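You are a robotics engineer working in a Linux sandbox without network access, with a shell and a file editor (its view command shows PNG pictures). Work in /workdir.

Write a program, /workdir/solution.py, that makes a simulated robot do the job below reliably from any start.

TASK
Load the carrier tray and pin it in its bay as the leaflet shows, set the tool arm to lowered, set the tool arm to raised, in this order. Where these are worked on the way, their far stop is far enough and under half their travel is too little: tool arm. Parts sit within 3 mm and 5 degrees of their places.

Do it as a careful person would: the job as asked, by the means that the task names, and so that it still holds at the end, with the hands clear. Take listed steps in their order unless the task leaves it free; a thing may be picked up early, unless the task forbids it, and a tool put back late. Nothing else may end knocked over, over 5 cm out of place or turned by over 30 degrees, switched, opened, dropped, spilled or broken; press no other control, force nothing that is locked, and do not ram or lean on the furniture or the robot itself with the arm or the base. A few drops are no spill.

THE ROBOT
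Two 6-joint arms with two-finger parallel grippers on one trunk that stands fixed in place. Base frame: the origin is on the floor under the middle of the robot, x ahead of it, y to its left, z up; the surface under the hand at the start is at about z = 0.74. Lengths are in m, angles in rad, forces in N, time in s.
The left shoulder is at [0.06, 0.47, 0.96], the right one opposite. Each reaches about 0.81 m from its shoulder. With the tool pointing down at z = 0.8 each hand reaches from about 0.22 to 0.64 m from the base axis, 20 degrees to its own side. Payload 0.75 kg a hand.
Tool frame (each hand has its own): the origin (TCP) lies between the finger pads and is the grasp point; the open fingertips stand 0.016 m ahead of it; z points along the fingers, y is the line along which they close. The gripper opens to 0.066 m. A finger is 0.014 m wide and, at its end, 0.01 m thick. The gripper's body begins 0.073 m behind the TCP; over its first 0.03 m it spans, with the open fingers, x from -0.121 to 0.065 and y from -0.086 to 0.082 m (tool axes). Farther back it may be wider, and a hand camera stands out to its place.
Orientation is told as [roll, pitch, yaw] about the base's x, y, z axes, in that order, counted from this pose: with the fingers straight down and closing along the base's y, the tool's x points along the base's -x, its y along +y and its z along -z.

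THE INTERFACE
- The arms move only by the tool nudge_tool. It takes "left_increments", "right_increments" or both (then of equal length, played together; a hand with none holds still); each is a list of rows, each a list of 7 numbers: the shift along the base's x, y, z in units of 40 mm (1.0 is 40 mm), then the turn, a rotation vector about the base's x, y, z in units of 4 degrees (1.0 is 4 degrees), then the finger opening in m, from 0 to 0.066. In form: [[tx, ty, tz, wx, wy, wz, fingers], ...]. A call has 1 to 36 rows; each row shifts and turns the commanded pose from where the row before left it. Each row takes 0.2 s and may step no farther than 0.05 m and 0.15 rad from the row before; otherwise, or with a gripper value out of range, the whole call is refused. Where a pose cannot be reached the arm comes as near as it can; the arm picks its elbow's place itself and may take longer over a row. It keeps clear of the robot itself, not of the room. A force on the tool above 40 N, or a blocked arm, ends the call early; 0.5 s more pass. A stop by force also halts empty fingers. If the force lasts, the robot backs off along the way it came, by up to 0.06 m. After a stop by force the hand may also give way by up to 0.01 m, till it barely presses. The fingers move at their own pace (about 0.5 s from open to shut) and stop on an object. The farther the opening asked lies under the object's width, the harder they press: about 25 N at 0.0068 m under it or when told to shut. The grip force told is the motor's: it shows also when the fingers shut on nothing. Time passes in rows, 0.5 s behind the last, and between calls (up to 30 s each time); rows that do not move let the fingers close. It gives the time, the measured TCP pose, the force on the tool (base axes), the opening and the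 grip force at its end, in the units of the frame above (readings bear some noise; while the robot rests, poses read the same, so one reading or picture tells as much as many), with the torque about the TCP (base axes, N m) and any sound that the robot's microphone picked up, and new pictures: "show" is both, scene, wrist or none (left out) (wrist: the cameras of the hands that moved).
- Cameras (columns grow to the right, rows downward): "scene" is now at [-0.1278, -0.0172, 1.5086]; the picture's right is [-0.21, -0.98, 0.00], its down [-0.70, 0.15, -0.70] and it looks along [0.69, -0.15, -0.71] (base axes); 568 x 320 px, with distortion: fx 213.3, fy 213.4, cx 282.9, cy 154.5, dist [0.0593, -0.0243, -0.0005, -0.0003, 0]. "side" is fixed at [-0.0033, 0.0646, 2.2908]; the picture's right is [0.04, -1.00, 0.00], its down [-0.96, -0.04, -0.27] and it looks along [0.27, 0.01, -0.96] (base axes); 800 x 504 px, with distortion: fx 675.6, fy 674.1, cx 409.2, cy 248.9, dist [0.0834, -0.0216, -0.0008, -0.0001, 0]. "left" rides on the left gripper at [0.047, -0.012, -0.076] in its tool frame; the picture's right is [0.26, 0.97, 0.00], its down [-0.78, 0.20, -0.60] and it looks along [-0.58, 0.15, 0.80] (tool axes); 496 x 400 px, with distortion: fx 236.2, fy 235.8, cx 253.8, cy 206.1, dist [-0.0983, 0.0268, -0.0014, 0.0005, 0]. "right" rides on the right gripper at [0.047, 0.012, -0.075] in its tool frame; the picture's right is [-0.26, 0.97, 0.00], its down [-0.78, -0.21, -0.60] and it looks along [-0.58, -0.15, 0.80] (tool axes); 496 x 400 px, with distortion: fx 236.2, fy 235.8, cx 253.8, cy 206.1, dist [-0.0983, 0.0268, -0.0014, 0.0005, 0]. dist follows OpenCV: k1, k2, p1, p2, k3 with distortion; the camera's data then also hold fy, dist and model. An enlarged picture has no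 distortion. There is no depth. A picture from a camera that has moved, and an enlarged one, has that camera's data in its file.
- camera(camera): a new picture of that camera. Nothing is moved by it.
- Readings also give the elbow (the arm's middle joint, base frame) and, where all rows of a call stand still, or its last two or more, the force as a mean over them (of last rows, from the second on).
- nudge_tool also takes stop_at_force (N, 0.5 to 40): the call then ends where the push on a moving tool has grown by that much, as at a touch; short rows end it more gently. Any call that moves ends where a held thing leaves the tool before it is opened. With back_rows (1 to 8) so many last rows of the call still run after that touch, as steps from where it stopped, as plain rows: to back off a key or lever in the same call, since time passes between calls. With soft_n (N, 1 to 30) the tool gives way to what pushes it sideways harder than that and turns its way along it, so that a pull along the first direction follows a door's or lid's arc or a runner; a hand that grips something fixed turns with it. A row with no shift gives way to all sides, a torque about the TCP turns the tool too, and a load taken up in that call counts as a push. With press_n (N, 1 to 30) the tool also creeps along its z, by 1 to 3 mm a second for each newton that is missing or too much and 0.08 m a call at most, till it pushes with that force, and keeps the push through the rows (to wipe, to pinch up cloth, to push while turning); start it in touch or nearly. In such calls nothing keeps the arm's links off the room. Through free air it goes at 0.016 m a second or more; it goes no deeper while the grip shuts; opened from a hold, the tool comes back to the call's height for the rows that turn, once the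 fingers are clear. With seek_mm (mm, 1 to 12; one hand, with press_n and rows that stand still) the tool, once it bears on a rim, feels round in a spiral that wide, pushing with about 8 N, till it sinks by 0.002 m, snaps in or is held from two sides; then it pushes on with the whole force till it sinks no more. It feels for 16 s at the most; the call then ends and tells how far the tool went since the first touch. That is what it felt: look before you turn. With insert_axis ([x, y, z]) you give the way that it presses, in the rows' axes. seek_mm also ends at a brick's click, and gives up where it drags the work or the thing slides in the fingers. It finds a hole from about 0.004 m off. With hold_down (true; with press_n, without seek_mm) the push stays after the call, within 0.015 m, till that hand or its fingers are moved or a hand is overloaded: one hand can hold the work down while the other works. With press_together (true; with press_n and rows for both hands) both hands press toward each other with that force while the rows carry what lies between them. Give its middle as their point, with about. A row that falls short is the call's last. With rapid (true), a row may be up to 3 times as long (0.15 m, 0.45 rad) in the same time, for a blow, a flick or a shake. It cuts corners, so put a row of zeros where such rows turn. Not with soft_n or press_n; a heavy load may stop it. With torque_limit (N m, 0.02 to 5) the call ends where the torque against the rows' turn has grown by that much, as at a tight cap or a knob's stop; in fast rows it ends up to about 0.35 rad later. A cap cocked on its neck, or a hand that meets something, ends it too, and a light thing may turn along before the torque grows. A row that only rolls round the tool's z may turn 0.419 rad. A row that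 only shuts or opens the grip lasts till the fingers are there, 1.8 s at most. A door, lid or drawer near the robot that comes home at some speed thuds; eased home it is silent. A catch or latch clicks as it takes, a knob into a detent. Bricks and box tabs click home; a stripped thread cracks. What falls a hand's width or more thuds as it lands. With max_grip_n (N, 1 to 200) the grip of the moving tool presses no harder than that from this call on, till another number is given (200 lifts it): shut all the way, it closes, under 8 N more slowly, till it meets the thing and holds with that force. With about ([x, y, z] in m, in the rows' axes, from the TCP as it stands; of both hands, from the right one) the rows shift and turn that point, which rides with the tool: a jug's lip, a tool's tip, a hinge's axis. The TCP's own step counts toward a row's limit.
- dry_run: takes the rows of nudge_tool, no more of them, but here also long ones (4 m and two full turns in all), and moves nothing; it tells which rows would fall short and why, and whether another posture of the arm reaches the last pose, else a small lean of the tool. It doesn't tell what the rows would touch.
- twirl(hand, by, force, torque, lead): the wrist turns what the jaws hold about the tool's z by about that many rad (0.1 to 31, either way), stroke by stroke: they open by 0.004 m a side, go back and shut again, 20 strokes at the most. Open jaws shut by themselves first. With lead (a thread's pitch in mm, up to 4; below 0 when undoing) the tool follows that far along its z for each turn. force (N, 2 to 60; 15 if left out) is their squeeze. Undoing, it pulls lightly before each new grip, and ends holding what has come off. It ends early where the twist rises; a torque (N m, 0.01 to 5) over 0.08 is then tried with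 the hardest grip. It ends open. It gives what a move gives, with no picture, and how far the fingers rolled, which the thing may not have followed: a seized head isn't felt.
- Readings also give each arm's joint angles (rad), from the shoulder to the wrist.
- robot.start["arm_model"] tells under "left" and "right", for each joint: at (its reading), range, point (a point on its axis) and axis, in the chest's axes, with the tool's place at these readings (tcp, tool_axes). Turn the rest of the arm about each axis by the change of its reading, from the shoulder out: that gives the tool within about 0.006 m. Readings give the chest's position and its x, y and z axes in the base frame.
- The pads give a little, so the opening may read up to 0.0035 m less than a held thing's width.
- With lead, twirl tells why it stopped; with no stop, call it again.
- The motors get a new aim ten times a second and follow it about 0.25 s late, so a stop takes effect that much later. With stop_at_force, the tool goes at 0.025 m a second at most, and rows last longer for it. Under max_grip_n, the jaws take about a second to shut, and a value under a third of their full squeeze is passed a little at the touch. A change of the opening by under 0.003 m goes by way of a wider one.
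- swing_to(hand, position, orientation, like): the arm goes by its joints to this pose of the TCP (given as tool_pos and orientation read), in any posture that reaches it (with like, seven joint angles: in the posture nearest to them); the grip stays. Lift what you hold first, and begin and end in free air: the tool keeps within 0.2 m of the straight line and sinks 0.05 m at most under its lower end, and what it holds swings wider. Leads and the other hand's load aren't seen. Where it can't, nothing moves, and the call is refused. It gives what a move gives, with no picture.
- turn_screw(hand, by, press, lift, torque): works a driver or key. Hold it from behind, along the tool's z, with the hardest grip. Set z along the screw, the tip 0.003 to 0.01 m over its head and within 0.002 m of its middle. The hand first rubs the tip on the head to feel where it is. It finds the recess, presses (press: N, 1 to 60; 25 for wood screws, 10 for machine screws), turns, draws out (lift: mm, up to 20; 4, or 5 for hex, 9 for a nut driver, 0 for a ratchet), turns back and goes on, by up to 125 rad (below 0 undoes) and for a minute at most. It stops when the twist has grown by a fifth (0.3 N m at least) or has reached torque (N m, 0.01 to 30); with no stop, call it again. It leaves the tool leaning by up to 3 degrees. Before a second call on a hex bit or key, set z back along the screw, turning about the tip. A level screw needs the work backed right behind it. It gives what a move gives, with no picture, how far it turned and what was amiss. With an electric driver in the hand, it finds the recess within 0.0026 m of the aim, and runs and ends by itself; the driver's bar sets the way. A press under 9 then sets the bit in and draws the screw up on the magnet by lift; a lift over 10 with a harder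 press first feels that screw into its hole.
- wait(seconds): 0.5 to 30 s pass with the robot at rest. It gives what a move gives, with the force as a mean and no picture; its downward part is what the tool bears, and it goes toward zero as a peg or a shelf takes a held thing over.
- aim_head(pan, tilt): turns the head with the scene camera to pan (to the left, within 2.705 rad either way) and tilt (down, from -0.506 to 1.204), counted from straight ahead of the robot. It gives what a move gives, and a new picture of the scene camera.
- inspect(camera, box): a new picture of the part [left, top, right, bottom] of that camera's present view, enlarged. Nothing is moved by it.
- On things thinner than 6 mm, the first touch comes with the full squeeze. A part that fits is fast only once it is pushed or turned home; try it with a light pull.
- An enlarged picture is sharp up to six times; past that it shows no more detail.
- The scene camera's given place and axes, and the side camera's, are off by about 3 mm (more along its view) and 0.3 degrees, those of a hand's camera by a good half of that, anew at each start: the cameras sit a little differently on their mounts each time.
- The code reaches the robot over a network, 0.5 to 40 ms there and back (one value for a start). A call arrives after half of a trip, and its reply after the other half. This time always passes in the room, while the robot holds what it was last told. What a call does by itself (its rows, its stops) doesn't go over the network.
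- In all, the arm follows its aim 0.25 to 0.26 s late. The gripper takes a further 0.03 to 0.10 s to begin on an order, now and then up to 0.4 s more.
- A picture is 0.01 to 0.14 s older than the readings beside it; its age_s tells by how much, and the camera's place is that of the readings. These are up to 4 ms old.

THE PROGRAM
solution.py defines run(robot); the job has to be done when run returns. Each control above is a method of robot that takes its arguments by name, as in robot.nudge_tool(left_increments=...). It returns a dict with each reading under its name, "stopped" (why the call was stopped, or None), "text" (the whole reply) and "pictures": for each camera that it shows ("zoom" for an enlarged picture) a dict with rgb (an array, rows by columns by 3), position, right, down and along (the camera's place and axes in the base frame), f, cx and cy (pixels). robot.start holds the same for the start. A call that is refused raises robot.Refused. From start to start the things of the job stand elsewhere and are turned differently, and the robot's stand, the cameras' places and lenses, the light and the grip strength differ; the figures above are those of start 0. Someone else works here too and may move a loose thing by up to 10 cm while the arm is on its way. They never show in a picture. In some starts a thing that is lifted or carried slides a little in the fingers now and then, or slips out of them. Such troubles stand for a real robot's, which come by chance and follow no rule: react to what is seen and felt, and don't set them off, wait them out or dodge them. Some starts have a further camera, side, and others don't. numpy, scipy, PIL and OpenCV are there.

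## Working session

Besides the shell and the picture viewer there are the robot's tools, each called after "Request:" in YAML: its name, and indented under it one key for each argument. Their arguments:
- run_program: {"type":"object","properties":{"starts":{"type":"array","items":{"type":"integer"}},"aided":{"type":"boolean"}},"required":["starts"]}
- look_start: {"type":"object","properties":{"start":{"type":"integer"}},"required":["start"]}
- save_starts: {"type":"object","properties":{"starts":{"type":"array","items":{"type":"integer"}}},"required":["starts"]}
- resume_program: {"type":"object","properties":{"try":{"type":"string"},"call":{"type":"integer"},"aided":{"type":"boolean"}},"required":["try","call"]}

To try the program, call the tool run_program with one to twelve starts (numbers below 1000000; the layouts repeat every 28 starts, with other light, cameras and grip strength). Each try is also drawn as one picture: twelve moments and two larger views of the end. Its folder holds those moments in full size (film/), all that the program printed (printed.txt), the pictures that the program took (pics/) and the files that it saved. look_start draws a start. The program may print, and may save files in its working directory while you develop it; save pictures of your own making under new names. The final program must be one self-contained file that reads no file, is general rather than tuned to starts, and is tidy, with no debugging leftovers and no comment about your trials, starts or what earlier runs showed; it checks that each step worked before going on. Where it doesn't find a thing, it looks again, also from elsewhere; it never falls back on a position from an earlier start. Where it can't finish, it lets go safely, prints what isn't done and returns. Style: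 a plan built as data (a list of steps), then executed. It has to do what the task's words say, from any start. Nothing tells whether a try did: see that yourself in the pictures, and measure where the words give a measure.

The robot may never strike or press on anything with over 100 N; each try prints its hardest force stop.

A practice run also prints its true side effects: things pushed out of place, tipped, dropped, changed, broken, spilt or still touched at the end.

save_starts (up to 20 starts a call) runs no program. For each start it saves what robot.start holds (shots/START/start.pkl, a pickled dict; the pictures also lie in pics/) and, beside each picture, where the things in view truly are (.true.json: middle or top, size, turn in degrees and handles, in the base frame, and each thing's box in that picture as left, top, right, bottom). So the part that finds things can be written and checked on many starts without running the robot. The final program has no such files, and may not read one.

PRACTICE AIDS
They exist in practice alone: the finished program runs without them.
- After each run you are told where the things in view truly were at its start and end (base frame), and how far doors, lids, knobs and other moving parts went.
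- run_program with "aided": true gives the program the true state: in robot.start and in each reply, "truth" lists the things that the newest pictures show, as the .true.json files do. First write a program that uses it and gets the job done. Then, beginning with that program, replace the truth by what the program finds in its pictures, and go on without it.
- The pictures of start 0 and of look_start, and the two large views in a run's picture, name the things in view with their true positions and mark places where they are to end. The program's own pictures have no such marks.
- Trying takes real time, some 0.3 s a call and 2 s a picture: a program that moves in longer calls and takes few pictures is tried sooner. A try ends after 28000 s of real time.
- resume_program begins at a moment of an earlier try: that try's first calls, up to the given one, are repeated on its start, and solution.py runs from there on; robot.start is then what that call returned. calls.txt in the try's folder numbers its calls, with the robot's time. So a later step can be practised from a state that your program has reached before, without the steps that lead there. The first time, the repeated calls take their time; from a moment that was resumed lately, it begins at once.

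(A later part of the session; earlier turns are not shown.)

```bash
cd /workdir; cat src/e_room.py
```

```text
# ---------------------------------------------------------------- the things, and room to move among them

BENCH = 0.74
BENCH_FRONT = -0.3                              # along the bay's y
PLATE = 0.010                                   # the bay's plate over the bench
TRAY_TOP, TONGUE, SEAT, PIN_SEAT = 0.024, 0.010, 0.012, -0.007      # heights over the tray's foot
BITE = 0.016                                    # from the tool's origin to its fingertips
STAND_OFF = 0.055                               # a grasp is looked at from this far back


def blocks(*spans):
    """Boxes from rows of (x0, x1, y0, y1, z0, z1) in mm, each as a frame and half its sizes."""
    return [(pose(span.mean(1)), (span[:, 1] - span[:, 0]) / 2) for span in np.reshape(spans, (-1, 3, 2)) * MM]


def placed(frame, boxes):
    return [(frame @ centre, half) for centre, half in boxes]


def solids_of(boxes):
    return [Solid(corners(-half, half)).at(centre) for centre, half in boxes]


def clearance(boxes, centres, radii):
    """The least distance between the boxes and each set of balls."""
    frames, halves = np.array([inverse(centre) for centre, _ in boxes], np.float32), np.array([half for _, half in boxes], np.float32)
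    flat, beyond = centres.reshape(-1, 3).astype(np.float32), 0
    for axis in range(3):
        beyond = beyond + np.maximum(np.abs(flat @ frames[:, axis, :3].T + frames[:, axis, 3]) - halves[:, axis], 0) ** 2
    return (np.sqrt(beyond.min(1)).reshape(centres.shape[:-1]) - radii).min(-1)


@dataclass(eq=False)
class Grasp:
    frame: np.ndarray       # the tool's pose in the thing's frame
    width: float            # the thing's width between the fingers
    opening: float
    cost: float
    fine: bool = False      # whether it is fit for putting the thing in its final place
    retreat: np.ndarray = None      # the way off the thing, in its frame; straight back along the fingers if not given

    def back(self, share=1.0):
        """The tool's pose in the thing's frame, so far along the way off it."""
        return pose(share * (-STAND_OFF * self.frame[:3, 2] if self.retreat is None else self.retreat)) @ self.frame


def grasp_at(centre, closing, tilt, bite):
    """Fingertips so far past a point, closing along this heading; a positive tilt leans the hand to its camera's side."""
    return (pose(np.array(centre) * MM) @ spin(EZ, (closing - 90) * DEG) @ pose(rotation=POINTING_DOWN)
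            @ spin(EY, -tilt * DEG) @ shift(z=bite * MM - BITE))


def both_ways(*angles):
    return sorted({sign * angle for angle in angles for sign in (1, -1)})


def coil_grasps():
    """By the ring's faces, by its edges, by the ends of the bar and by its sides. Tilts past 60 degrees serve a lying coil."""
    for closing, tilt, bite in itertools.product((0, 180), both_ways(0, 15, 30, 45, 55, 65, 85, 105), (9, 4, 1)):
        yield Grasp(grasp_at((19.6, 0, 53.5), closing, tilt, bite), 0.0065, 0.022,
                    min(abs(tilt - 5), 60) / 30 + (9 - bite) / 4, bite == 9 and -15 <= tilt <= 30)
    for closing, tilt in itertools.product((90, 270), both_ways(0, 15, 30, 45, 55, 65)):
        yield Grasp(grasp_at((19.6, 0, 53.5), closing, tilt, 7), 0.017, 0.034, 1.5 + abs(tilt - 5) / 30)
    for closing, tilt in itertools.product((0, 180), both_ways(20, 30, 40, 50, 60, 85, 100)):
        yield Grasp(grasp_at((0, 0, 6), closing, tilt, 1 if abs(tilt) > 60 else -1), 0.046, 0.06, 3.5)
    for side, end, tilt in itertools.product((1, -1), (1, -1), (30, 40, 50, 60)):
        if end < 0 or tilt > 30:
            yield Grasp(grasp_at((13 * end, 0, 7), 180 - 90 * side, -side * end * tilt, 0), 0.0076, 0.022, 3.0)


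def pin_grasps():
    for closing, tilt in itertools.product(range(0, 360, 30), both_ways(0, 15, 30, 45)):
        yield Grasp(grasp_at((0, 0, 31), closing, tilt, 8), 0.02, 0.036, abs(tilt - 25) / 25, tilt >= 15)
    for closing, tilt in itertools.product((0, 180), both_ways(45, 55, 70, 90, 110)):
        yield Grasp(grasp_at((0, 0, 30), closing, tilt, 3), 0.02, 0.036, 1.5, tilt in (45, 55))


def knob_grasps():
    for closing, tilt in itertools.product((90, 270), both_ways(0, 10, 20, 30, 40)):
        yield Grasp(grasp_at((0, -96.6, 23), closing, tilt, 9), 0.028, 0.046, abs(tilt) / 20, True)


def sliding_grasps():
    """Grasps of the knob that can be left without rising into the tool arm's head."""
    for grasp, side in itertools.product(knob_grasps(), (1, -1)):
        if side * grasp.frame[0, 2] < 0.01:
            yield replace(grasp, retreat=np.array([0.04 * side, 0, 0.01]))
    for closing, tilt in itertools.product((0, 180), (0, -10, -20, -30)):
        yield Grasp(grasp_at((0, -96.6, 25), closing, tilt, 7), 0.016, 0.036, 0.5, True, np.array([0, -0.04, 0.02]))


def handle_grasps():
    for (centre, along), tilt, yaw, flip in itertools.product((((169.5, 0, 198), 90), ((140, -28.6, 198), 0)),
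                                                              range(-90, 91, 15), (0, 20, -20, 40, -40), (0, np.pi)):
        frame = grasp_at(centre, along + 90, 0, 16) @ spin(EX, tilt * DEG) @ spin(EY, yaw * DEG) @ spin(EZ, flip)
        yield Grasp(frame @ shift(z=0.002), 0.0136, 0.036, abs(yaw) / 25 + (90 - abs(tilt)) / 90, True)


@dataclass(eq=False)
class Kind:
    name: str
    shape: Shape            # for measuring
    sketch: Shape           # fewer points, for searching
    boxes: list             # what it fills
    balls: list = ()        # (x, y, z, radius) in mm: what it fills while it is carried
    grasps: list = ()
    marks: list = ()        # points that tell whether it is in its place; the first lies in its most striking part
    rests: list = ()        # the ways in which it can stand or lie on a level surface, each in all its headings
    colour: int = ANY       # of that part


def resting(mark, height, angle, step=6):
    """A thing that is tipped by an angle and raised by a height, in all headings round one of its points."""
    rest = shift(z=height * MM) @ spin(EX, angle * DEG)
    return spin(EZ, np.arange(0, 360, step) * DEG) @ pose(carry(rest, mark) * (-1, -1, 0)) @ rest


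COIL_BALLS = [(x, 0, z, 7) for x in (-18, -6, 6, 18) for z in (7, 20, 35)] + [(19.6, 0, 56, 11)]
COIL_MARKS = np.array([(19.6, 0, 52.5), (-23, 0, 0), (23, 0, 0)]) * MM
RING = np.array([(19.6, y, z) for y in (-5.5, 5.5) for z in (47.5, 52.5, 57.5)] + [(19.6, y, 62) for y in (-3.9, 0, 3.9)]) * MM
COILS = {colour: Kind(f"{name} coil", coil_shape(colour, 2), coil_shape(colour, 5),
                      blocks((16, 23, -9, 9, 38, 67), (-23, 23, -4, 4, 0, 41)), COIL_BALLS, list(coil_grasps()), COIL_MARKS,
                      [resting(COIL_MARKS[0], *way) for way in ((0, 0), (3.8, 85), (3.8, -85))], colour)
         for colour, name in ((RED, "red"), (DARK, "black"), (BLUE, "blue"))}
PIN_MARKS = np.array([(0, 0, 31), (0, 0, 0)]) * MM
PIN = Kind("pin", pin_shape(1.5), pin_shape(3), blocks((-10, 10, -10, 10, 17, 41), (-4, 4, -4, 4, 0, 17)),
           [(0, 0, 5, 5), (0, 0, 24, 12), (0, 0, 34, 12)], list(pin_grasps()), PIN_MARKS,
           [resting(PIN_MARKS[0], 0, 0, 360), resting(PIN_MARKS[0], 10, 90)], RED)
TRAY = Kind("tray", tray_shape(3.5), tray_shape(14),
            blocks((-8, 8, -111, -82, 10, 36), (-98, 98, -46, 46, 0, 24), (-18, 18, -160, -46, 0, 10)),
            [(x, y, 12, 12) for x in np.linspace(-88, 88, 9) for y in (-36, -12, 12, 36)]
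            + [(x, y, 9, 9) for x in (-10, 10) for y in range(-152, -50, 20)], list(knob_grasps()),
            np.array([(0, -141.2, 0), (-98, 46, 0), (98, 46, 0)]) * MM)
HEAD = Kind("tool arm", head_shape(4), head_shape(10),
            blocks((102, 177, -36, 36, 191, 205), (-72, 102, -36, 36, 191, 203), (-65, 99, -33, 33, 184, 191), (-37, 37, -26, 26, 203, 229),
                   *((x + 15, x + 24, y - 4.5, y + 4.5, 164, 184) for x, y in POCKETS)),
            grasps=list(handle_grasps()))
BAY = Kind("bay", bay_shape(5), bay_shape(14),
           blocks((-119, 119, -248, 62, 0, 10), (-113, -99, -80, 58, 10, 23), (99, 113, -80, 58, 10, 23), (-113, 113, 47, 58, 10, 23),
                  (-68, 68, 62, 160, 0, 18), (-207, -158, -233, -200, 0, 16)))
TOWER = blocks((-40, 40, 85, 130, 0, 370), (-46, 46, -40, 130, 298, 370), (-72, -46, -36, 36, 298, 370), (-22, 32, -22, 30, 203, 495))
RACK = Kind("rack", rack_shape(4), rack_shape(12), blocks((-70, 70, -68, 68, 0, 21)))
LEAFLET = Kind("leaflet", leaflet_shape(8), leaflet_shape(20), blocks((-212, 212, -3, 308, -70, 3)))
SURROUNDINGS = blocks((-75, 1500, -1500, 1500, 500, 740), (-300, 165, -600, 600, 500, 840), (-300, 60, -300, 300, 840, 1700),
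                      (-30, 150, 380, 560, 840, 1010), (-30, 150, -560, -380, 840, 1010))
UNSURVEYED = blocks((0, 900, -900, 900, 740, 820))
BACK_OF_BENCH = blocks((-900, 900, 260, 900, 0, 700), (345, 900, 150, 260, 0, 135))


@dataclass(eq=False)
class Thing:
    kind: Kind
    frame: np.ndarray
    score: float = 1.0
    checked: bool = False       # whether a hand's camera has seen it

    @property
    def boxes(self):
        return placed(self.frame, self.kind.boxes)

    @property
    def corners(self):
        return np.vstack([carry(centre, corners(-half, half)) for centre, half in self.boxes])

    @property
    def mark(self):
        return carry(self.frame, self.kind.marks[0])

    @property
    def doubtful(self):
        return not self.checked and (self.score < 0.72 or lean(self.frame) > 0.3)

    def off(self, frame):
        """How far it lies from this pose."""
        return np.linalg.norm(carry(self.frame, self.kind.marks) - carry(frame, self.kind.marks), axis=1).max()

    @property
    def middle(self):
        return carry(self.frame, self.kind.shape.middle)


def carried(balls, frame):
    balls = np.array(balls, float) * MM
    return np.c_[carry(frame, balls[:, :3]), balls[:, 3]]


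def strain(joints):
    """How awkward postures are; infinite for those out of range."""
    room = np.minimum(joints - LOWEST, HIGHEST - joints)
    costs = (np.maximum(1 - room / (0.3, 0.2, 0.4, 0.2, 0.35, 0.2), 0) ** 2).sum(-1) + 0.15 * np.abs(joints[..., 3])
    return np.where((room > 0).all(-1), costs, np.inf)


def efforts(arms, frames, grasps, lift, boxes=None):
    """What it costs each arm to take or leave a thing at each pose by each grasp; infinite where it can't be done."""
    tools = np.asarray(frames)[:, None, None] @ np.array([[grasp.back(share) for share in (0, 0.5, 1, 0)] for grasp in grasps])
    tools[:, :, -1, 2, 3] += lift
    table = []
    for arm in arms:
        joints = arm.solve(tools)
        costs = np.where(np.ptp(joints, axis=-2).max(-1) < 0.9, strain(joints).max(-1), np.inf)
        able = np.isfinite(costs)
        if boxes and able.any():
            openings = np.array([[grasp.opening] for grasp in grasps])[np.nonzero(able)[1]]
            gaps = clearance(boxes, *arm.balls(joints[able], openings)).min(-1)
            costs[able] += np.where(gaps > 0.0012, np.maximum(0.012 - gaps, 0) / 0.005, np.inf)
        table.append(costs + [grasp.cost / 2 for grasp in grasps])
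    return np.array(table)


class Router:
    """Finds ways through the air for an arm with what it carries."""

    def __init__(self, arm, boxes, opening, extra=()):
        self.arm, self.boxes, self.opening, self.extra = arm, boxes, opening, extra

    def gaps(self, path):
        return clearance(self.boxes, *self.arm.balls(np.asarray(path), self.opening, self.extra))

    def cost(self, path, least):
        """A way's length, plus a charge for passing low or near things; infinite if it comes nearer than the least."""
        steps = np.linalg.norm(np.diff(path, axis=0) * LEVERS, axis=1)
        if not steps.max() < 0.05:
            return np.inf
        centres, radii = self.arm.balls(path, self.opening, self.extra)
        gaps, height = clearance(self.boxes, centres, radii), (centres[..., 2] - radii).min(-1) - BENCH
        charge = 30 * np.maximum(1 - gaps / 0.03, 0) ** 2 + 4 * np.clip((0.095 - height) / 0.02, 0, 1)
        return np.inf if gaps.min() < least else steps @ (1 + charge[1:])

    def retreats(self, joints):
        tool = self.arm.frames(joints)[1]
        moves = [(0, 0, 0.04), (0, 0, 0.09), (0, 0, 0.16), (-0.07, 0, 0.015), (-0.08, 0, 0.08), (-0.16, 0, 0.08), (0, 0.08, 0.03),
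                 (0, -0.08, 0.03), (-0.1, 0.12 * self.arm.side, 0.14), -0.06 * tool[:3, 2], -0.13 * tool[:3, 2]]
        return [joints] + [other for other in self.arm.solve(pose(np.array(moves)) @ tool) if np.abs(other - joints).max() < 1.2]

    def by_joints(self, start, goal):
        """The cheapest way of a few legs, each straight in the joints, or None."""
        def length(a, b):
            return np.linalg.norm((b - a) * LEVERS)

        def leg(a, b):
            return np.linspace(a, b, int(length(a, b) / 0.007) + 2)

        def leg_cost(a, b):
            key = a.tobytes() + b.tobytes()
            if key not in known:
                known[key] = self.cost(leg(a, b), least)
            return known[key]

        if np.isnan([start, goal]).any():
            return None
        known, least = {}, min(0.004, self.gaps([start, goal]).min() - 0.001)
        hub = postures(self.arm.side, pose((0.27, 0.26 * self.arm.side, 0.98), POINTING_DOWN))
        hub[5] = (start[5] + goal[5]) / 2
        ways = [[start, a, *middle, b, goal] for a in self.retreats(start) for b in self.retreats(goal) for middle in ([], [hub])]
        bounds = [leg_cost(*way[:2]) + sum(map(length, way[1:-2], way[2:-1])) + leg_cost(*way[-2:]) for way in ways]
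        best, lowest = None, np.inf
        for k in np.argsort(bounds)[:80]:
            if bounds[k] + 0.1 < lowest:
                cost = sum(map(leg_cost, ways[k], ways[k][1:]))
                best, lowest = (ways[k], cost) if cost < lowest else (best, lowest)
        return best and np.vstack([leg(a, b) for a, b in zip(best, best[1:])])

    def level(self, start, goal, hold):
        """The cheapest way that keeps the load level and at one height between two of its poses, or None."""
        def way(middle, angle, share):
            stops = np.array([(*start[:2, 3], 0), (*middle, share * angle), (*goal[:2, 3], angle)])
            steps = np.vstack([np.linspace(a, b, int(np.linalg.norm((b - a) * (1, 1, 0.2)) / 0.006) + 2) for a, b in zip(stops, stops[1:])])
            frames = pose(np.c_[steps[:, :2], np.full(len(steps), goal[2, 3])]) @ spin(EZ, heading(start) + steps[:, 2])
            return self.arm.solve(frames @ inverse(hold))

        short = heading(inverse(start) @ goal)
        middles = [start[:2, 3], goal[:2, 3], *((start[:2, 3] + goal[:2, 3]) / 2 + grid((-0.12, 0.13), (-0.12, 0.13), 0.08)[:, :2])]
        ways = [way(*choice) for choice in itertools.product(middles, (short, short - np.copysign(2 * np.pi, short)), (0, 0.5, 1))]
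        costs = [self.cost(path, 0.003) if np.isfinite(strain(path)).all() else np.inf for path in ways]
        return ways[np.argmin(costs)] if np.isfinite(min(costs)) else None

    def paced(self, path, fastest):
        """Picks a posture for each row, closer together near things and near the ends."""
        run = np.r_[0, np.linalg.norm(np.diff(path, axis=0) * LEVERS, axis=1).cumsum()]
        pace = np.minimum(0.008 + 0.5 * self.gaps(path).clip(0), 0.008 + 0.5 * np.minimum(run, run[-1] - run)).clip(0, fastest)
        rows = np.r_[0, (np.diff(run) / pace[1:]).cumsum()]
        marks = np.linspace(0, rows[-1], int(rows[-1]) + 2)[1:]
        return np.array([np.interp(marks, rows, column) for column in path.T]).T
```

```bash
cd /workdir; cat src/f_know.py
```

```text
# ---------------------------------------------------------------- what is known of the room

LEVEL = (0.02, 0.02, 0.003, 0.02, 0.02, 0.2)        # slack of a thing that stands on a known surface
FREE = (0.03, 0.03, 0.03, 0.15, 0.15, 0.15)
NEAR = (0.004, 0.004, 0.004, 0.05, 0.05, 0.08)
STANDING, LYING = (0.01, 0.01, 0.004, 0.03, 0.03, 0.2), (0.01, 0.01, 0.006, 0.2, 0.2, 0.2)
SOCKETED = (0.002, 0.002, 0.005, 0.08, 0.08, 0.05)
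BROAD, NARROW = (10, 8, 6, 4, 3, 2, 2), (5, 3, 2, 2)
HEAD_ERRORS = np.r_[[0.004] * 3, [0.006] * 3]
ARM_ERRORS = np.r_[0.025, 0.02, 0.02, [0.055] * 3, [0.008] * 3, [0.002] * 3, [0.0035] * 3]
RING_MARKS = [(x, y) for y in (195.6, 138.7) for x in (-119.0, -43.5, 32.2)]    # on the leaflet, pocket by pocket
HOLE = shift(y=-0.1412)


def colour_at(view, points):
    layers = np.median(view.sample(view.layers, points), axis=0)
    return RED if layers[RED] > 0.2 else BLUE if layers[BLUE] > 0.25 else DARK


def seat(pocket, turned=False):
    """A coil's pose in a pocket, in the tray's frame."""
    return shift(*np.array(POCKETS[pocket]) * MM, SEAT) @ spin(EZ, np.pi * turned)


@dataclass
class Sighting:
    """A landmark as one of the cameras saw it."""
    eye: object
    state: np.ndarray       # what the camera's pose is reckoned from
    thing: Thing
    seen: np.ndarray        # the landmark's pose in the camera's frame
    weights: np.ndarray

    def misfit(self, errors, frame):
        expected, middle = inverse(self.eye.camera(self.state, errors)) @ frame, self.thing.kind.shape.middle
        return self.weights @ np.r_[carry(expected, middle) - carry(self.seen, middle), turn_of(expected @ inverse(self.seen))]


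class Room:
    def __init__(self, robot):
        self.head, self.arms = Head(robot), [Arm(robot, "left"), Arm(robot, "right")]
        self.bay = self.rack = self.leaflet = self.tool_arm = self.tray = None
        self.parts = []         # the coils and the pin
        self.order = []         # for each pocket, the kind of coil and its pose in the tray's frame
        self.voids = []         # places where a part was looked for in vain
        self.sightings, self.surveys = [], 0

    def things(self, without):
        return [thing for thing in (self.bay, self.rack, self.leaflet, self.tool_arm, self.tray, *self.parts)
                if thing and thing not in without]

    def boxes(self, *without):
        """All that an arm has to keep clear of."""
        fixed = SURROUNDINGS + placed(self.bay.frame, TOWER + BACK_OF_BENCH) + ([] if self.surveys else UNSURVEYED)
        return fixed + [box for thing in self.things(without) for box in thing.boxes]

    def screens(self, *without):
        """All that may hide something from a camera. The bay's plate lies under the things and is left out."""
        solids = [solid.at(thing.frame) for thing in self.things(without)
                  for solid in thing.kind.shape.solids[thing is self.bay:]]
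        return solids + (solids_of(placed(self.bay.frame, TOWER)) if self.bay else [])

    def on_surface(self, spots):
        """The spots, each set on top of what lies there: the bench, the bay's plate, the rack or the tray."""
        spots = np.c_[spots[:, :2], np.full(len(spots), BENCH)]
        for centre, half in (self.bay.boxes[0], self.rack.boxes[0], self.tray.boxes[1]):
            inside = (np.abs(carry(inverse(centre), spots)[:, :2]) < half[:2]).all(1)
            spots[inside, 2] = centre[2, 3] + half[2]
        return spots

    def sunk(self, kind, frame):
        """Whether a part in this pose would reach into what it ought to rest on."""
        feet = carry(frame, 0.6 * kind.marks[1:])
        return (self.on_surface(feet) - feet)[:, 2].max() > 0.006

    def riders(self):
        """The parts that are in the tray."""
        return [part for part in self.parts if clearance(self.tray.boxes[1:2], part.frame[None, :3, 3], 0) < 0.002]

    def move_tray(self, frame):
        for part in self.riders():
            part.frame = frame @ inverse(self.tray.frame) @ part.frame
        self.tray.frame = frame

    # -- the cameras' errors

    def note(self, eye, state, thing, match):
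        camera = eye.camera(state, eye.errors)
        axes = np.kron(np.eye(2), camera[:3, :3].T)
        doubt = 4 * axes @ match.doubt @ axes.T + np.diag(np.repeat([0.0006, 0.0035], 3) ** 2)
        self.sightings.append(Sighting(eye, state, thing, inverse(camera) @ match.frame, np.linalg.inv(np.linalg.cholesky(doubt))))

    def adjust(self):
        """Finds the errors of the arms and cameras, and the landmarks' places, that best explain all sightings."""
        eyes, landmarks = [self.head, *self.arms], list(dict.fromkeys(sighting.thing for sighting in self.sightings))
        scales = np.r_[HEAD_ERRORS, ARM_ERRORS, ARM_ERRORS, np.tile([0.05, 0.05, 0.2], len(landmarks))]

        def unpack(values):
            *errors, moves = np.split(values * scales, (6, 21, 36))
            return dict(zip(eyes, errors)), {thing: thing.frame @ shift(x, y) @ spin(EZ, angle)
                                             for thing, (x, y, angle) in zip(landmarks, moves.reshape(-1, 3))}

        def misfits(values):
            errors, frames = unpack(values)
            return np.concatenate([values] + [each.misfit(errors[each.eye], frames[each.thing]) for each in self.sightings])

        start = np.r_[np.concatenate([eye.errors for eye in eyes]), np.zeros(3 * len(landmarks))] / scales
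        errors, frames = unpack(least_squares(misfits, start, loss="soft_l1", f_scale=2.5, ftol=1e-3, max_nfev=12).x)
        for eye in eyes:
            eye.errors = errors[eye]
        for thing in landmarks:
            thing.frame = frames[thing]

    # -- large things, by the scene camera

    def locate(self, kind, attitudes, spots):
        """Searches the overview for a thing and measures it in an enlarged picture. None if it isn't seen."""
        overview = self.head.overview
        frames = overview.search(kind.sketch, attitudes, spots, 1.0, 6, 0.03)
        for rough in sorted((overview.fit(kind.sketch, frame, LEVEL, (3, 2, 2)) for frame in frames), key=lambda m: -m.score)[:3]:
            thing = Thing(kind, rough.frame)
            view = self.head.look(thing.middle + 1.15 * (thing.corners - thing.middle)).among(self.screens(self.tray, *self.parts))
            match = view.fit(kind.shape, rough.frame, LEVEL, BROAD[2:])
            if match.score > 0.55 and match.seen > 0.5:
                thing.frame = match.frame
                return thing, view
        return None, None

    def landmark(self, kind, attitudes, spots):
        thing, view = self.locate(kind, attitudes, spots)
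        if thing:
            self.note(self.head, self.head.told, thing, view.fit(kind.shape, thing.frame, FREE, NARROW))
            thing.frame = levelled(thing.frame, BENCH)
        return thing

    def find_fixtures(self):
        self.bay = self.bay or self.landmark(BAY, spin(EZ, np.arange(-110, -69, 5) * DEG), grid((0.35, 0.75), (-0.35, 0.35), 0.005, BENCH))
        if not self.bay:
            raise Trouble("the bay isn't in sight")
        self.rack = self.rack or self.landmark(RACK, spin(EZ, heading(self.bay.frame) + np.arange(-10, 11, 5) * DEG),
                                               grid((0.22, 0.7), (-0.6, 0.6), 0.004, BENCH))
        self.tool_arm = Thing(HEAD, self.bay.frame)
        if not self.rack:
            raise Trouble("the rack isn't in sight")

    def read_leaflet(self):
        attitudes = spin(EZ, np.arange(-126, -53, 4) * DEG) @ spin(EX, 60 * DEG)
        self.leaflet, view = self.locate(LEAFLET, attitudes, grid((0.45, 0.85), (-0.65, 0.65), 0.006, BENCH))
        if not self.leaflet:
            raise Trouble("the leaflet isn't in sight")

        def patch(x, y):
            return carry(self.leaflet.frame, np.array([(x + a, y + b, 0) for a in (-3, 0, 3) for b in (-14, -12, 12, 14)]) * MM)

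        order = []
        for pocket, (x, y) in enumerate(RING_MARKS):
            ends = [patch(x, y), patch(x - 49, y)]
            lights = [np.median(view.sample(view.layers[..., BRIGHT], end)) for end in ends]
            if abs(lights[0] - lights[1]) < 0.2:
                raise Trouble("a ring on the leaflet can't be made out")
            turned = lights[1] < lights[0]
            order.append((COILS[colour_at(view, ends[int(turned)])], seat(pocket, turned)))
        self.order = order

    def find_tray(self):
        spots = grid((0.2, 0.72), (-0.6, 0.7), 0.007, BENCH + 0.003)
        overview = self.head.overview
        cream = cv2.dilate(overview.stands_out(CREAM, 61), np.ones((5, 5)))
        tray, view = self.locate(TRAY, spin(EZ, np.arange(0, 360, 6) * DEG), spots[overview.sample(cream, spots + TRAY_TOP * EZ) > 0.12])
        if not tray:
            raise Trouble("the tray isn't in sight")
        on_plate = clearance(self.bay.boxes[:1], carry(tray.frame, [[(0, -0.02, 0)]]), 0)[0] < 0.002
        level = BENCH + PLATE * on_plate
        frame = view.fit(TRAY.shape, tray.frame, LEVEL, BROAD[2:], prior=levelled(tray.frame, level)).frame
        self.tray = self.tray or Thing(TRAY, frame)
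        self.move_tray(levelled(frame, level))
        return view

    # -- coils and pin

    @staticmethod
    def identify(view, kind, frame, slack):
        """Fits a part near this pose. A coil counts for nothing if its ring has another colour."""
        match = view.fit(kind.sketch, frame, slack, (5, 4, 3))
        if match.score > 0.4:
            match = view.fit(kind.shape, match.frame, slack, (3, 2, 2), prior=frame)
        right = kind is PIN or colour_at(view, carry(match.frame, RING)) == kind.colour
        askew = np.linalg.norm(match.frame[2, :3] - frame[2, :3])
        return Thing(kind, match.frame, right * match.score * min(1.0, match.seen / 0.45) - 0.3 * max(askew - 0.05, 0))

    def candidates(self, view, spots):
        """All that looks like a coil or the pin, over these spots or in the tray's pockets."""
        spots, found = self.on_surface(spots), []
        spots = spots[view.holds(view.project(spots), -20)]
        if not len(spots):
            return found
        view = view.among(self.screens(*self.parts))
        scale = view.focal[0] / np.linalg.norm(np.median(spots, axis=0) - view.frame[:3, 3]) * MM       # pixels a mm
        for kind in (*COILS.values(), PIN):
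            striking = cv2.dilate(view.stands_out(kind.colour, int(35 * scale) | 1), np.ones((int(4 * scale) | 1,) * 2))
            for attitudes in kind.rests:
                likely = spots[view.sample(striking, spots + carry(attitudes[0], kind.marks[0])) > 0.3]
                slack = STANDING if lean(attitudes[0]) < 0.1 else LYING
                frames = view.search(kind.sketch, attitudes, likely, 1.7 * scale, 10 if kind.colour == DARK else 5, 0.012)
                found += [self.identify(view, kind, frame, slack) for frame in frames if not self.sunk(kind, frame)]
        sockets = [(kind, seat(pocket, turned)) for kind in COILS.values() for pocket in range(len(POCKETS)) for turned in (False, True)]
        for kind, local in sockets + [(PIN, HOLE @ shift(z=PIN_SEAT))]:
            frame = self.tray.frame @ local
            if np.linalg.norm((spots - carry(frame, kind.marks[0]))[:, :2], axis=1).min() < 0.005:
                found.append(self.identify(view, kind, frame, SOCKETED))
        return found

    def lacking(self, parts):
        """The kinds of part that the job needs beyond these."""
        needed = [kind for kind, _ in self.order] + [PIN]
        known = [part.kind for part in parts] + [arm.load.kind for arm in self.arms if arm.load]
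        return [kind for kind in dict.fromkeys(needed) if known.count(kind) < needed.count(kind)]

    def adopt(self, found, eye, kept=()):
        """Takes the best finds for the parts, leaving out those that merely read the same edges in another way."""
        def merit(part):
            voids = sum(np.linalg.norm(part.middle - void) < 0.012 for void in self.voids)
            return part.score + 0.1 * (lean(part.frame) < 0.3) + 0.2 * part.checked - 0.1 * voids * part.doubtful

        self.parts = list(kept)
        for part in sorted(found, key=merit, reverse=True):
            if merit(part) < 0.55 or (part.kind not in self.lacking(self.parts) and part.score < 0.8):
                continue
            points = carry(part.frame, part.kind.sketch.outline(carry(inverse(part.frame), eye))[0])
            solids = solids_of([(centre, half + 0.0015) for other in self.parts for centre, half in other.boxes])
            if hidden(solids, eye + 1.3 * (points - eye), eye).mean() < 0.45:
                self.parts.append(part)

    def survey(self, pan=0.0):
        """Finds the tray and the parts with the scene camera. The arms have to be out of its way."""
        self.head.aim(pan)
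        self.find_tray()
        spots = grid((0.18, 0.74), (-0.66, 0.62), 0.0025, BENCH)
        local = carry(inverse(self.bay.frame), spots)
        spots = spots[(local[:, 1] > BENCH_FRONT) & (local[:, 1] < 0.16)]
        tiles = np.floor((spots[:, :2] - spots[:, :2].min(0)) / (0.24, 0.33))
        found = []
        for tile in np.unique(tiles, axis=0):
            within = spots[(tiles == tile).all(1)]
            low, high = within.min(0) - (0.03, 0.03, 0), within.max(0) + (0.03, 0.03, 0.06)
            view = self.head.look(corners(low, high))
            found += self.candidates(view, within)
            for part in self.parts:
                if part.checked and np.linalg.norm((within - part.mark)[:, :2], axis=1).min() < 0.002:
                    match = view.among(self.screens(part)).fit(part.kind.shape, part.frame, NEAR, NARROW)
                    if match.seen < 0.25 or (match.score > 0.55 and part.off(match.frame) < 0.006):
                        found.append(part)
        self.adopt(found, view.frame[:3, 3])
        self.surveys += 1

    def revise(self, view, point, radius, sought=None):
        """Takes the parts round a point from a picture of a hand's camera. Of the old ones only the sought one is given up."""
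        spots = point + grid((-radius, radius), (-radius, radius), 0.0025)
        found = [part for part in self.candidates(view, spots[np.linalg.norm(spots - point, axis=1) < radius]) if part.score > 0.58]
        for part in found:
            part.checked = True
        inside = [part for part in self.parts if np.linalg.norm((part.mark - point)[:2]) < radius]
        self.adopt(found, view.frame[:3, 3], [part for part in self.parts if part not in inside])
        for part in inside:
            if part is not sought and part.kind in self.lacking(self.parts) and all(
                    np.linalg.norm(other.middle - part.middle) > 0.02 for other in self.parts):
                self.parts.append(part)

    # -- places to be

    def viewpoints(self, arm, point, distances):
        """The postures from which an arm's camera has a clear sight of a point."""
        attitudes = np.array([spin(EZ, yaw * DEG) @ pose(rotation=POINTING_DOWN) @ spin(EY, tilt * DEG) @ spin(EX, roll * DEG)
                              for yaw in range(0, 360, 30) for tilt in (-15, 5, 25, 45) for roll in (-25, 0, 25)])
        joints = arm.solve(np.vstack([pose(point) @ attitudes @ pose(-carry(arm.mount, (0, -0.12 * far, far))) for far in distances]))
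        joints = joints[strain(joints) < 0.8]
        joints = joints[clearance(self.boxes(), *arm.balls(joints, WIDE)) > 0.015]
        eyes, solids = arm.camera(joints, arm.errors)[:, :3, 3], solids_of(placed(self.bay.frame, TOWER) + self.tool_arm.boxes + self.leaflet.boxes)
        return joints[~hidden(solids, eyes, point)]

    def free_places(self, thing, avoid):
        """Poses on the bench or the bay's plate where there is room for a thing: upright, or lying if it lies now."""
        spots = self.on_surface(carry(self.bay.frame, grid((-0.48, 0.49), (-0.25, 0.0), 0.04)))
        attitudes = [spin(EZ, np.arange(0, 360, 30) * DEG)]
        attitudes += [rest[::5] for rest in thing.kind.rests[1:] if rest[0, 2, :3] @ thing.frame[2, :3] > 0.8]
        spots = spots[spots[:, 2] < BENCH + 1.5 * PLATE]
        frames, levels = (pose(spots)[:, None] @ np.vstack(attitudes)).reshape(-1, 4, 4), spots[:, 2:].repeat(sum(map(len, attitudes)), 0)
        balls = carried(thing.kind.balls, np.eye(4))
        centres = balls[:, :3] @ frames[:, :3, :3].swapaxes(1, 2) + frames[:, None, :3, 3]
        free = clearance(self.boxes(thing, *self.riders()) + list(avoid), centres + 0.016 * EZ, balls[:, 3]) > 0.009
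        for aside in corners((-0.022, -0.022), (0.022, 0.022)):
            probes = centres.reshape(-1, 3) + (*aside, 0)
            level = self.on_surface(probes)[:, 2] - 10 * (carry(inverse(self.bay.frame), probes)[:, 1] < BENCH_FRONT)
            free &= (np.abs(level.reshape(len(frames), -1) - levels) < 0.003).all(1)
        others = [box for part in self.parts if part is not thing for box in part.boxes]
        return frames[free & (clearance(others, centres, balls[:, 3]) > 0.025 if others else True)]
```

```bash
cd /workdir; sed -n 1,300p src/g_job.py
```

```text
# ---------------------------------------------------------------- the job

LIFT, HOVER = 0.02, 0.045           # how far a thing is raised when taken, and from how high it is put in its place
TRAY_HEIGHT = BENCH + 0.026         # of the tray's foot while it is carried
ENTRY = shift(y=-0.135, z=PLATE)    # the tray on the plate before the guides, in the bay's frame
HOME = shift(z=PLATE)
CORRIDOR = blocks((-135, 135, -330, 60, 0, 60))
STROKE = 0.08                       # of the tool arm
IN_HAND = (0.003, 0.001, 0.003, 0.04, 0.15, 0.04)       # slack of a held thing, in the tool's axes
ON_BENCH = (0.005, 0.005, 0.002, 0.008, 0.008, 0.04)


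@dataclass
class Hop:
    """One way to move a thing: to its place, or to a resting place on the way there."""
    cost: float
    thing: Thing
    arm: Arm
    grasp: Grasp
    goal: np.ndarray
    final: bool


@dataclass
class Step:
    name: str
    act: Callable
    done: Callable
    tries: int = 9


class Job:
    def __init__(self, robot):
        self.room = Room(robot)
        self.arms = self.room.arms
        self.achieved = set()       # steps that leave no trace in the room's state

    # -- moving an arm

    def router(self, arm, opening, load=None, hold=None):
        extra, riders = [], self.room.riders() if load is self.room.tray else []
        for thing in [load] + riders if load else []:
            extra.append(carried(thing.kind.balls, hold @ inverse(load.frame) @ thing.frame))
        return Router(arm, self.room.boxes(load, *riders), opening, np.vstack(extra) if extra else ())

    def travel(self, arm, joints, opening=None):
        """Takes an arm through the air to a posture, once the other one is out of the way."""
        for other in self.arms:
            if other is not arm and np.abs(other.joints - other.parked).max() > 0.15:
                self.route(other, other.parked)
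        self.route(arm, joints, opening)

    def route(self, arm, joints, opening=None):
        router = self.router(arm, max(arm.gap, opening or 0), arm.load, arm.hold)
        path = router.by_joints(arm.joints, joints)
        if path is None:
            raise Trouble(f"there is no clear way for the {arm.name} arm")
        arm.opening = opening or arm.opening
        arm.follow(router.paced(path, 0.035 if arm.load else 0.05))

    def withdraw(self):
        for arm in self.arms:
            if np.abs(arm.joints - arm.parked).max() > 0.15:
                self.route(arm, arm.parked)

    # -- getting to know the room

    def clear_view(self):
        for arm in self.arms:
            arm.swing(arm.parked)
        self.achieved.add("clear view")

    def pan(self):
        """The head looks ahead at first, and to either side when it has to look again."""
        self.looks = getattr(self, "looks", 0)
        return (0.0, 0.3, -0.3)[self.looks % 3]

    def find_bay(self):
        self.room.head.aim(self.pan())
        self.room.find_fixtures()

    def read_leaflet(self):
        self.room.read_leaflet()

    def calibrate(self, arm):
        """Looks at landmarks from several postures, to learn how far the arm's readings are off."""
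        room = self.room
        self.withdraw()
        room.sightings = [each for each in room.sightings if each.eye is not arm]
        view = room.find_tray()
        near = min((room.tray, room.rack), key=lambda thing: np.linalg.norm(thing.middle - SHOULDER * (1, arm.side, 1)))
        if near is room.tray:
            near = replace(near)        # the tray may be moved later; its sightings stay with this place
            room.note(room.head, room.head.told, near, view.fit(TRAY.shape, near.frame, FREE, NARROW))
        visited, count = [arm.parked], 0
        for thing in (near, near, near, room.bay, near, near, room.bay, near, near, near):
            options = room.viewpoints(arm, thing.middle, (0.24, 0.3))
            if count == 7 or not len(options):
                continue
            novelty = np.linalg.norm((options[:, None] - np.array(visited)) * (1.5, 1, 1, 1, 1, 0.5), axis=2).min(1)
            visited.append(options[np.argmax(novelty - strain(options) if count else -strain(options))])
            self.travel(arm, visited[-1], WIDE)
            view = arm.look().among(room.screens(thing, room.tray if thing.kind is TRAY else thing))
            match = self.seek(view, thing, 0.07 if count < 2 else 0.03, FREE)
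            if match.score > 0.55 and match.seen > 0.4:
                room.note(arm, arm.joints, thing, match)
                room.adjust()
                count += 1
                arm.margin = 0.04 / 2 ** count
        misfits = [np.linalg.norm(each.misfit(arm.errors, each.thing.frame)) for each in room.sightings if each.eye is arm]
        if count < 5 or sorted(misfits)[-2] > 6:
            raise Trouble(f"the {arm.name} hand's pictures don't agree with each other")
        arm.margin = 0.0
        self.achieved.add(arm.name)

    @staticmethod
    def seek(view, thing, radius, slack):
        """Finds a large thing in a hand's picture, up to so far from where it is expected."""
        spots = thing.frame[:3, 3] + grid((-radius, radius), (-radius, radius), 0.003)
        attitudes = spin(EZ, heading(thing.frame) + np.arange(-9, 10, 3) * DEG)
        frames = [thing.frame] + view.search(thing.kind.sketch, attitudes, spots, 2.5, 4, 0.01)
        return max((view.fit(thing.kind.shape, frame, slack, BROAD) for frame in frames), key=lambda match: match.score * match.seen ** 0.3)

    def overlook(self, point, radius, sought=None):
        """Looks at the parts round a point from above, with the nearer hand that can."""
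        for arm in sorted(self.arms, key=lambda arm: -arm.side * point[1]):
            options = self.room.viewpoints(arm, point, (0.22, 0.27))
            if len(options) and not arm.load:
                steepness = -arm.camera(options, arm.errors)[:, 2, 2]
                self.travel(arm, options[np.argmax(steepness - strain(options))], WIDE)
                return self.room.revise(arm.look(point + corners((-radius - 0.03,) * 3, (radius + 0.03,) * 3)), point, radius, sought)

    def survey(self):
        self.withdraw()
        self.room.survey(self.pan())
        self.achieved.add("survey")

    def search(self):
        """Looks closer at doubtful parts, and with the hands' cameras all over the bench for missing ones."""
        room = self.room
        for part in [part for part in self.loose() if part.doubtful]:
            self.overlook(part.middle, 0.06, part)
            if not any(other.checked and other.kind is part.kind and np.linalg.norm(other.middle - part.middle) < 0.05 for other in room.parts):
                room.voids.append(part.middle)
            room.parts = [other for other in room.parts if other is not part]
        for x, y in itertools.product((0, 0.2, -0.2, 0.4, -0.4), (0.02, -0.19)):
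            if room.lacking(room.parts):
                self.overlook(carry(room.bay.frame, (x, y, 0.02)), 0.15)
        if room.lacking(room.parts):
            raise Trouble(f"a {room.lacking(room.parts)[0].name} isn't in sight")

    # -- what is in its place

    def occupant(self, kind, local):
        frame = self.room.tray.frame @ local
        return next((part for part in self.room.parts if part.kind is kind and part.off(frame) < 0.003), None)

    def seated(self):
        return [coil for coil in itertools.starmap(self.occupant, self.room.order) if coil]

    def pinned(self):
        return self.occupant(PIN, HOLE @ shift(z=PIN_SEAT))

    def loose(self):
        placed_parts = self.seated() + [self.pinned()]
        return [part for part in self.room.parts if part not in placed_parts]

    def tray_in_bay(self):
        return inverse(self.room.bay.frame) @ self.room.tray.frame

    def tray_before_bay(self):
        local = self.tray_in_bay()
        return abs(local[0, 3]) < 0.012 and -0.15 < local[1, 3] < 0.005 and abs(heading(local)) < 8 * DEG

    def tray_home(self):
        return self.room.tray.off(self.room.bay.frame @ HOME @ shift(z=self.tray_in_bay()[2, 3] - PLATE)) < 0.003

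    def in_the_way(self):
        corridor = placed(self.room.bay.frame, CORRIDOR)
        return [part for part in self.loose() if clearance(corridor, part.corners[None], 0)[0] < 0.001]

    # -- planning how to move a thing

    def direct_hops(self, thing, goals):
        grasps = [grasp for grasp in thing.kind.grasps if grasp.fine]
        boxes = self.router(self.arms[0], 0, thing, np.eye(4)).boxes
        costs = efforts(self.arms, [thing.frame], grasps, LIFT, boxes) + efforts(self.arms, goals, grasps, HOVER, boxes)
        return [Hop(costs[a, k, g], thing, self.arms[a], grasps[g], goals[k], True) for a, k, g in np.argwhere(np.isfinite(costs))]

    def relay_hops(self, thing, goals, avoid=()):
        """Ways to a resting place from which the thing is easier to bring to one of the goals."""
        def onward(costs, places):
            fine = costs + [0 if grasp.fine else np.inf for grasp in grasps]
            far = np.linalg.norm(places[:, :3, 3] - goals[0][:3, 3], axis=1)
            raising = costs + [0 if lean(grasp.frame) > 120 * DEG else np.inf for grasp in grasps]
            return np.min([(fine + give).min((0, 2)), 10 + 20 * far + fine.min((0, 2)), 12 + 20 * far + raising.min((0, 2))], axis=0)

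        grasps, places = thing.kind.grasps, self.room.free_places(thing, avoid)
        boxes = self.router(self.arms[0], 0, thing, np.eye(4)).boxes
        take = efforts(self.arms, [thing.frame], grasps, LIFT, boxes)
        if not len(places) or not np.isfinite(take).any():
            return []
        useful = sorted({*np.argsort(take[:, 0], 1)[:, :14].ravel(), *(k for k, grasp in enumerate(grasps) if grasp.fine or abs(lean(grasp.frame) / DEG - 130) < 6)})
        grasps, take = [grasps[k] for k in useful], take[..., useful]
        give = efforts(self.arms, goals, grasps, HOVER, boxes).min(1, keepdims=True)
        rough = efforts(self.arms, places, grasps, LIFT)
        places = places[np.argsort((take + rough).min((0, 2)) + onward(rough, places))[:60]]
        rest = efforts(self.arms, places, grasps, LIFT, boxes)
        moved = np.linalg.norm(places[:, :3, 3] - thing.frame[:3, 3], axis=1)
        costs = take + rest + (3 + onward(rest, places) + moved)[:, None]
        return [Hop(costs[a, k, g], thing, self.arms[a], grasps[g], places[k], False) for a, k, g in np.argwhere(np.isfinite(costs))]

    def open_hop(self, hops):
        """The cheapest of the hops for which there is a way to the thing and on with it, or None."""
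        failed = []
        for hop in sorted(hops, key=lambda hop: hop.cost):
            arm, grasp, thing = hop.arm, hop.grasp, hop.thing
            if len(failed) > 10 or failed.count((arm, grasp, thing)) > 1:
                continue
            loaded, hold = self.router(arm, grasp.width, thing, inverse(grasp.frame)), inverse(grasp.frame)
            if thing is self.room.tray:
                way = loaded.level(thing.frame, levelled(hop.goal, TRAY_HEIGHT), hold)
            else:
                way = loaded.by_joints(*arm.solve(np.array([shift(z=LIFT) @ thing.frame, shift(z=HOVER if hop.final else LIFT) @ hop.goal]) @ grasp.frame))
            if way is not None and self.router(arm, grasp.opening).by_joints(
                    arm.joints, arm.solve(thing.frame @ grasp.back())) is not None:
                return hop
            failed.append((arm, grasp, thing))
        return None

    def choose(self, errands, avoid=()):
        """The best hop for any of these things, each with its goals."""
        direct = [hop for thing, goals in errands for hop in self.direct_hops(thing, goals)]
        hop = self.open_hop([hop for hop in direct if hop.cost < 4.5])
        for thing, goals in errands:
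            hop = hop or self.open_hop([hop for hop in direct if hop.thing is thing] + self.relay_hops(thing, goals, avoid))
        if not hop:
            raise Trouble(f"there is no way to get at the {errands[0][0].kind.name}")
        return hop

    # -- taking and leaving

    def measure(self, view, arm, thing, slack=NEAR):
        view = view.among(self.room.screens(thing))
        rough = view.fit(thing.kind.shape, thing.frame, slack, BROAD).frame
        match = view.settle(thing.kind.shape, [thing.frame, rough], slack, arm.tool[:3, :3])
        if match.score < 0.5:
            raise Trouble(f"the {thing.kind.name} isn't where it was")
        return match.frame

    def measure_tray(self, view, arm):
        tray = self.room.tray
        held = [solid.at(arm.tool @ arm.hold) for solid in arm.load.kind.shape.solids] if arm.load else []
        level = BENCH + PLATE * (tray.frame[2, 3] > BENCH + PLATE / 2)
        match = view.among(held + self.room.screens(tray)).fit(TRAY.shape, tray.frame, ON_BENCH, BROAD, prior=levelled(tray.frame, level))
        if match.score < 0.55:
            raise Trouble("the tray isn't where it was")
        self.room.move_tray(match.frame)

    def measure_hold(self, view, arm, grasp):
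        """Finds how the load sits in the fingers, which it may have slid in."""
        if abs(arm.gap - grasp.width) > 0.0045:
            raise Trouble(f"the {arm.load.kind.name} is no longer held as it was")
        slips = [shift(z=0.01 + sunk) @ spin(EY, angle * DEG) @ shift(z=-0.01) for sunk in (0, 0.004) for angle in (0, *both_ways(3, 7, 12, 17, 23, 30))]
        match = view.among(self.room.screens(arm.load)).settle(arm.load.kind.shape, arm.tool @ slips @ arm.hold, IN_HAND, arm.tool[:3, :3])
        if match.score < 0.45:
            raise Trouble(f"the {arm.load.kind.name} can't be made out in the fingers")
        arm.hold = inverse(arm.tool) @ match.frame

    @staticmethod
    def close_in(arm, start, goal):
        arm.go(start, goal, pace=0.005)
        arm.approach(goal, 0.005 * unit((goal - start)[:3, 3]), [(0, 0, 0.01)], 0.0014)

    def take(self, hop):
        """Grips a thing after two looks at it. Gives False if it was found so far off that a new plan is needed."""
        room, arm, grasp, thing = self.room, hop.arm, hop.grasp, hop.thing
        self.travel(arm, arm.solve(thing.frame @ grasp.back()), grasp.opening)
        view, expected = arm.look(), thing.frame
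        if thing is room.tray:
            self.measure_tray(view, arm)
        else:
            room.revise(view, thing.mark, 0.03, thing)
            finds = [part for part in room.parts if part.kind is thing.kind and part.checked and np.linalg.norm(part.middle - thing.middle) < 0.05]
            if not finds:
                room.voids.append(thing.middle)
                raise Trouble(f"the {thing.kind.name} isn't where it was")
            hop.thing = thing = min(finds, key=lambda part: part.off(expected))
        boxes = self.router(arm, 0, thing, np.eye(4)).boxes
        if thing.off(expected) > 0.02 or not np.isfinite(efforts([arm], [thing.frame], [grasp], LIFT, boxes)).all():
            return False
        arm.go(thing.frame @ grasp.back(), thing.frame @ grasp.back(0.5))
        if thing is room.tray:
            self.measure_tray(arm.look(), arm)
        else:
            thing.frame = self.measure(arm.look(thing.middle + 1.3 * (thing.corners - thing.middle)), arm, thing)
        self.close_in(arm, thing.frame @ grasp.back(0.5), thing.frame @ grasp.frame)
        arm.grip(0.0, 0.0)
```

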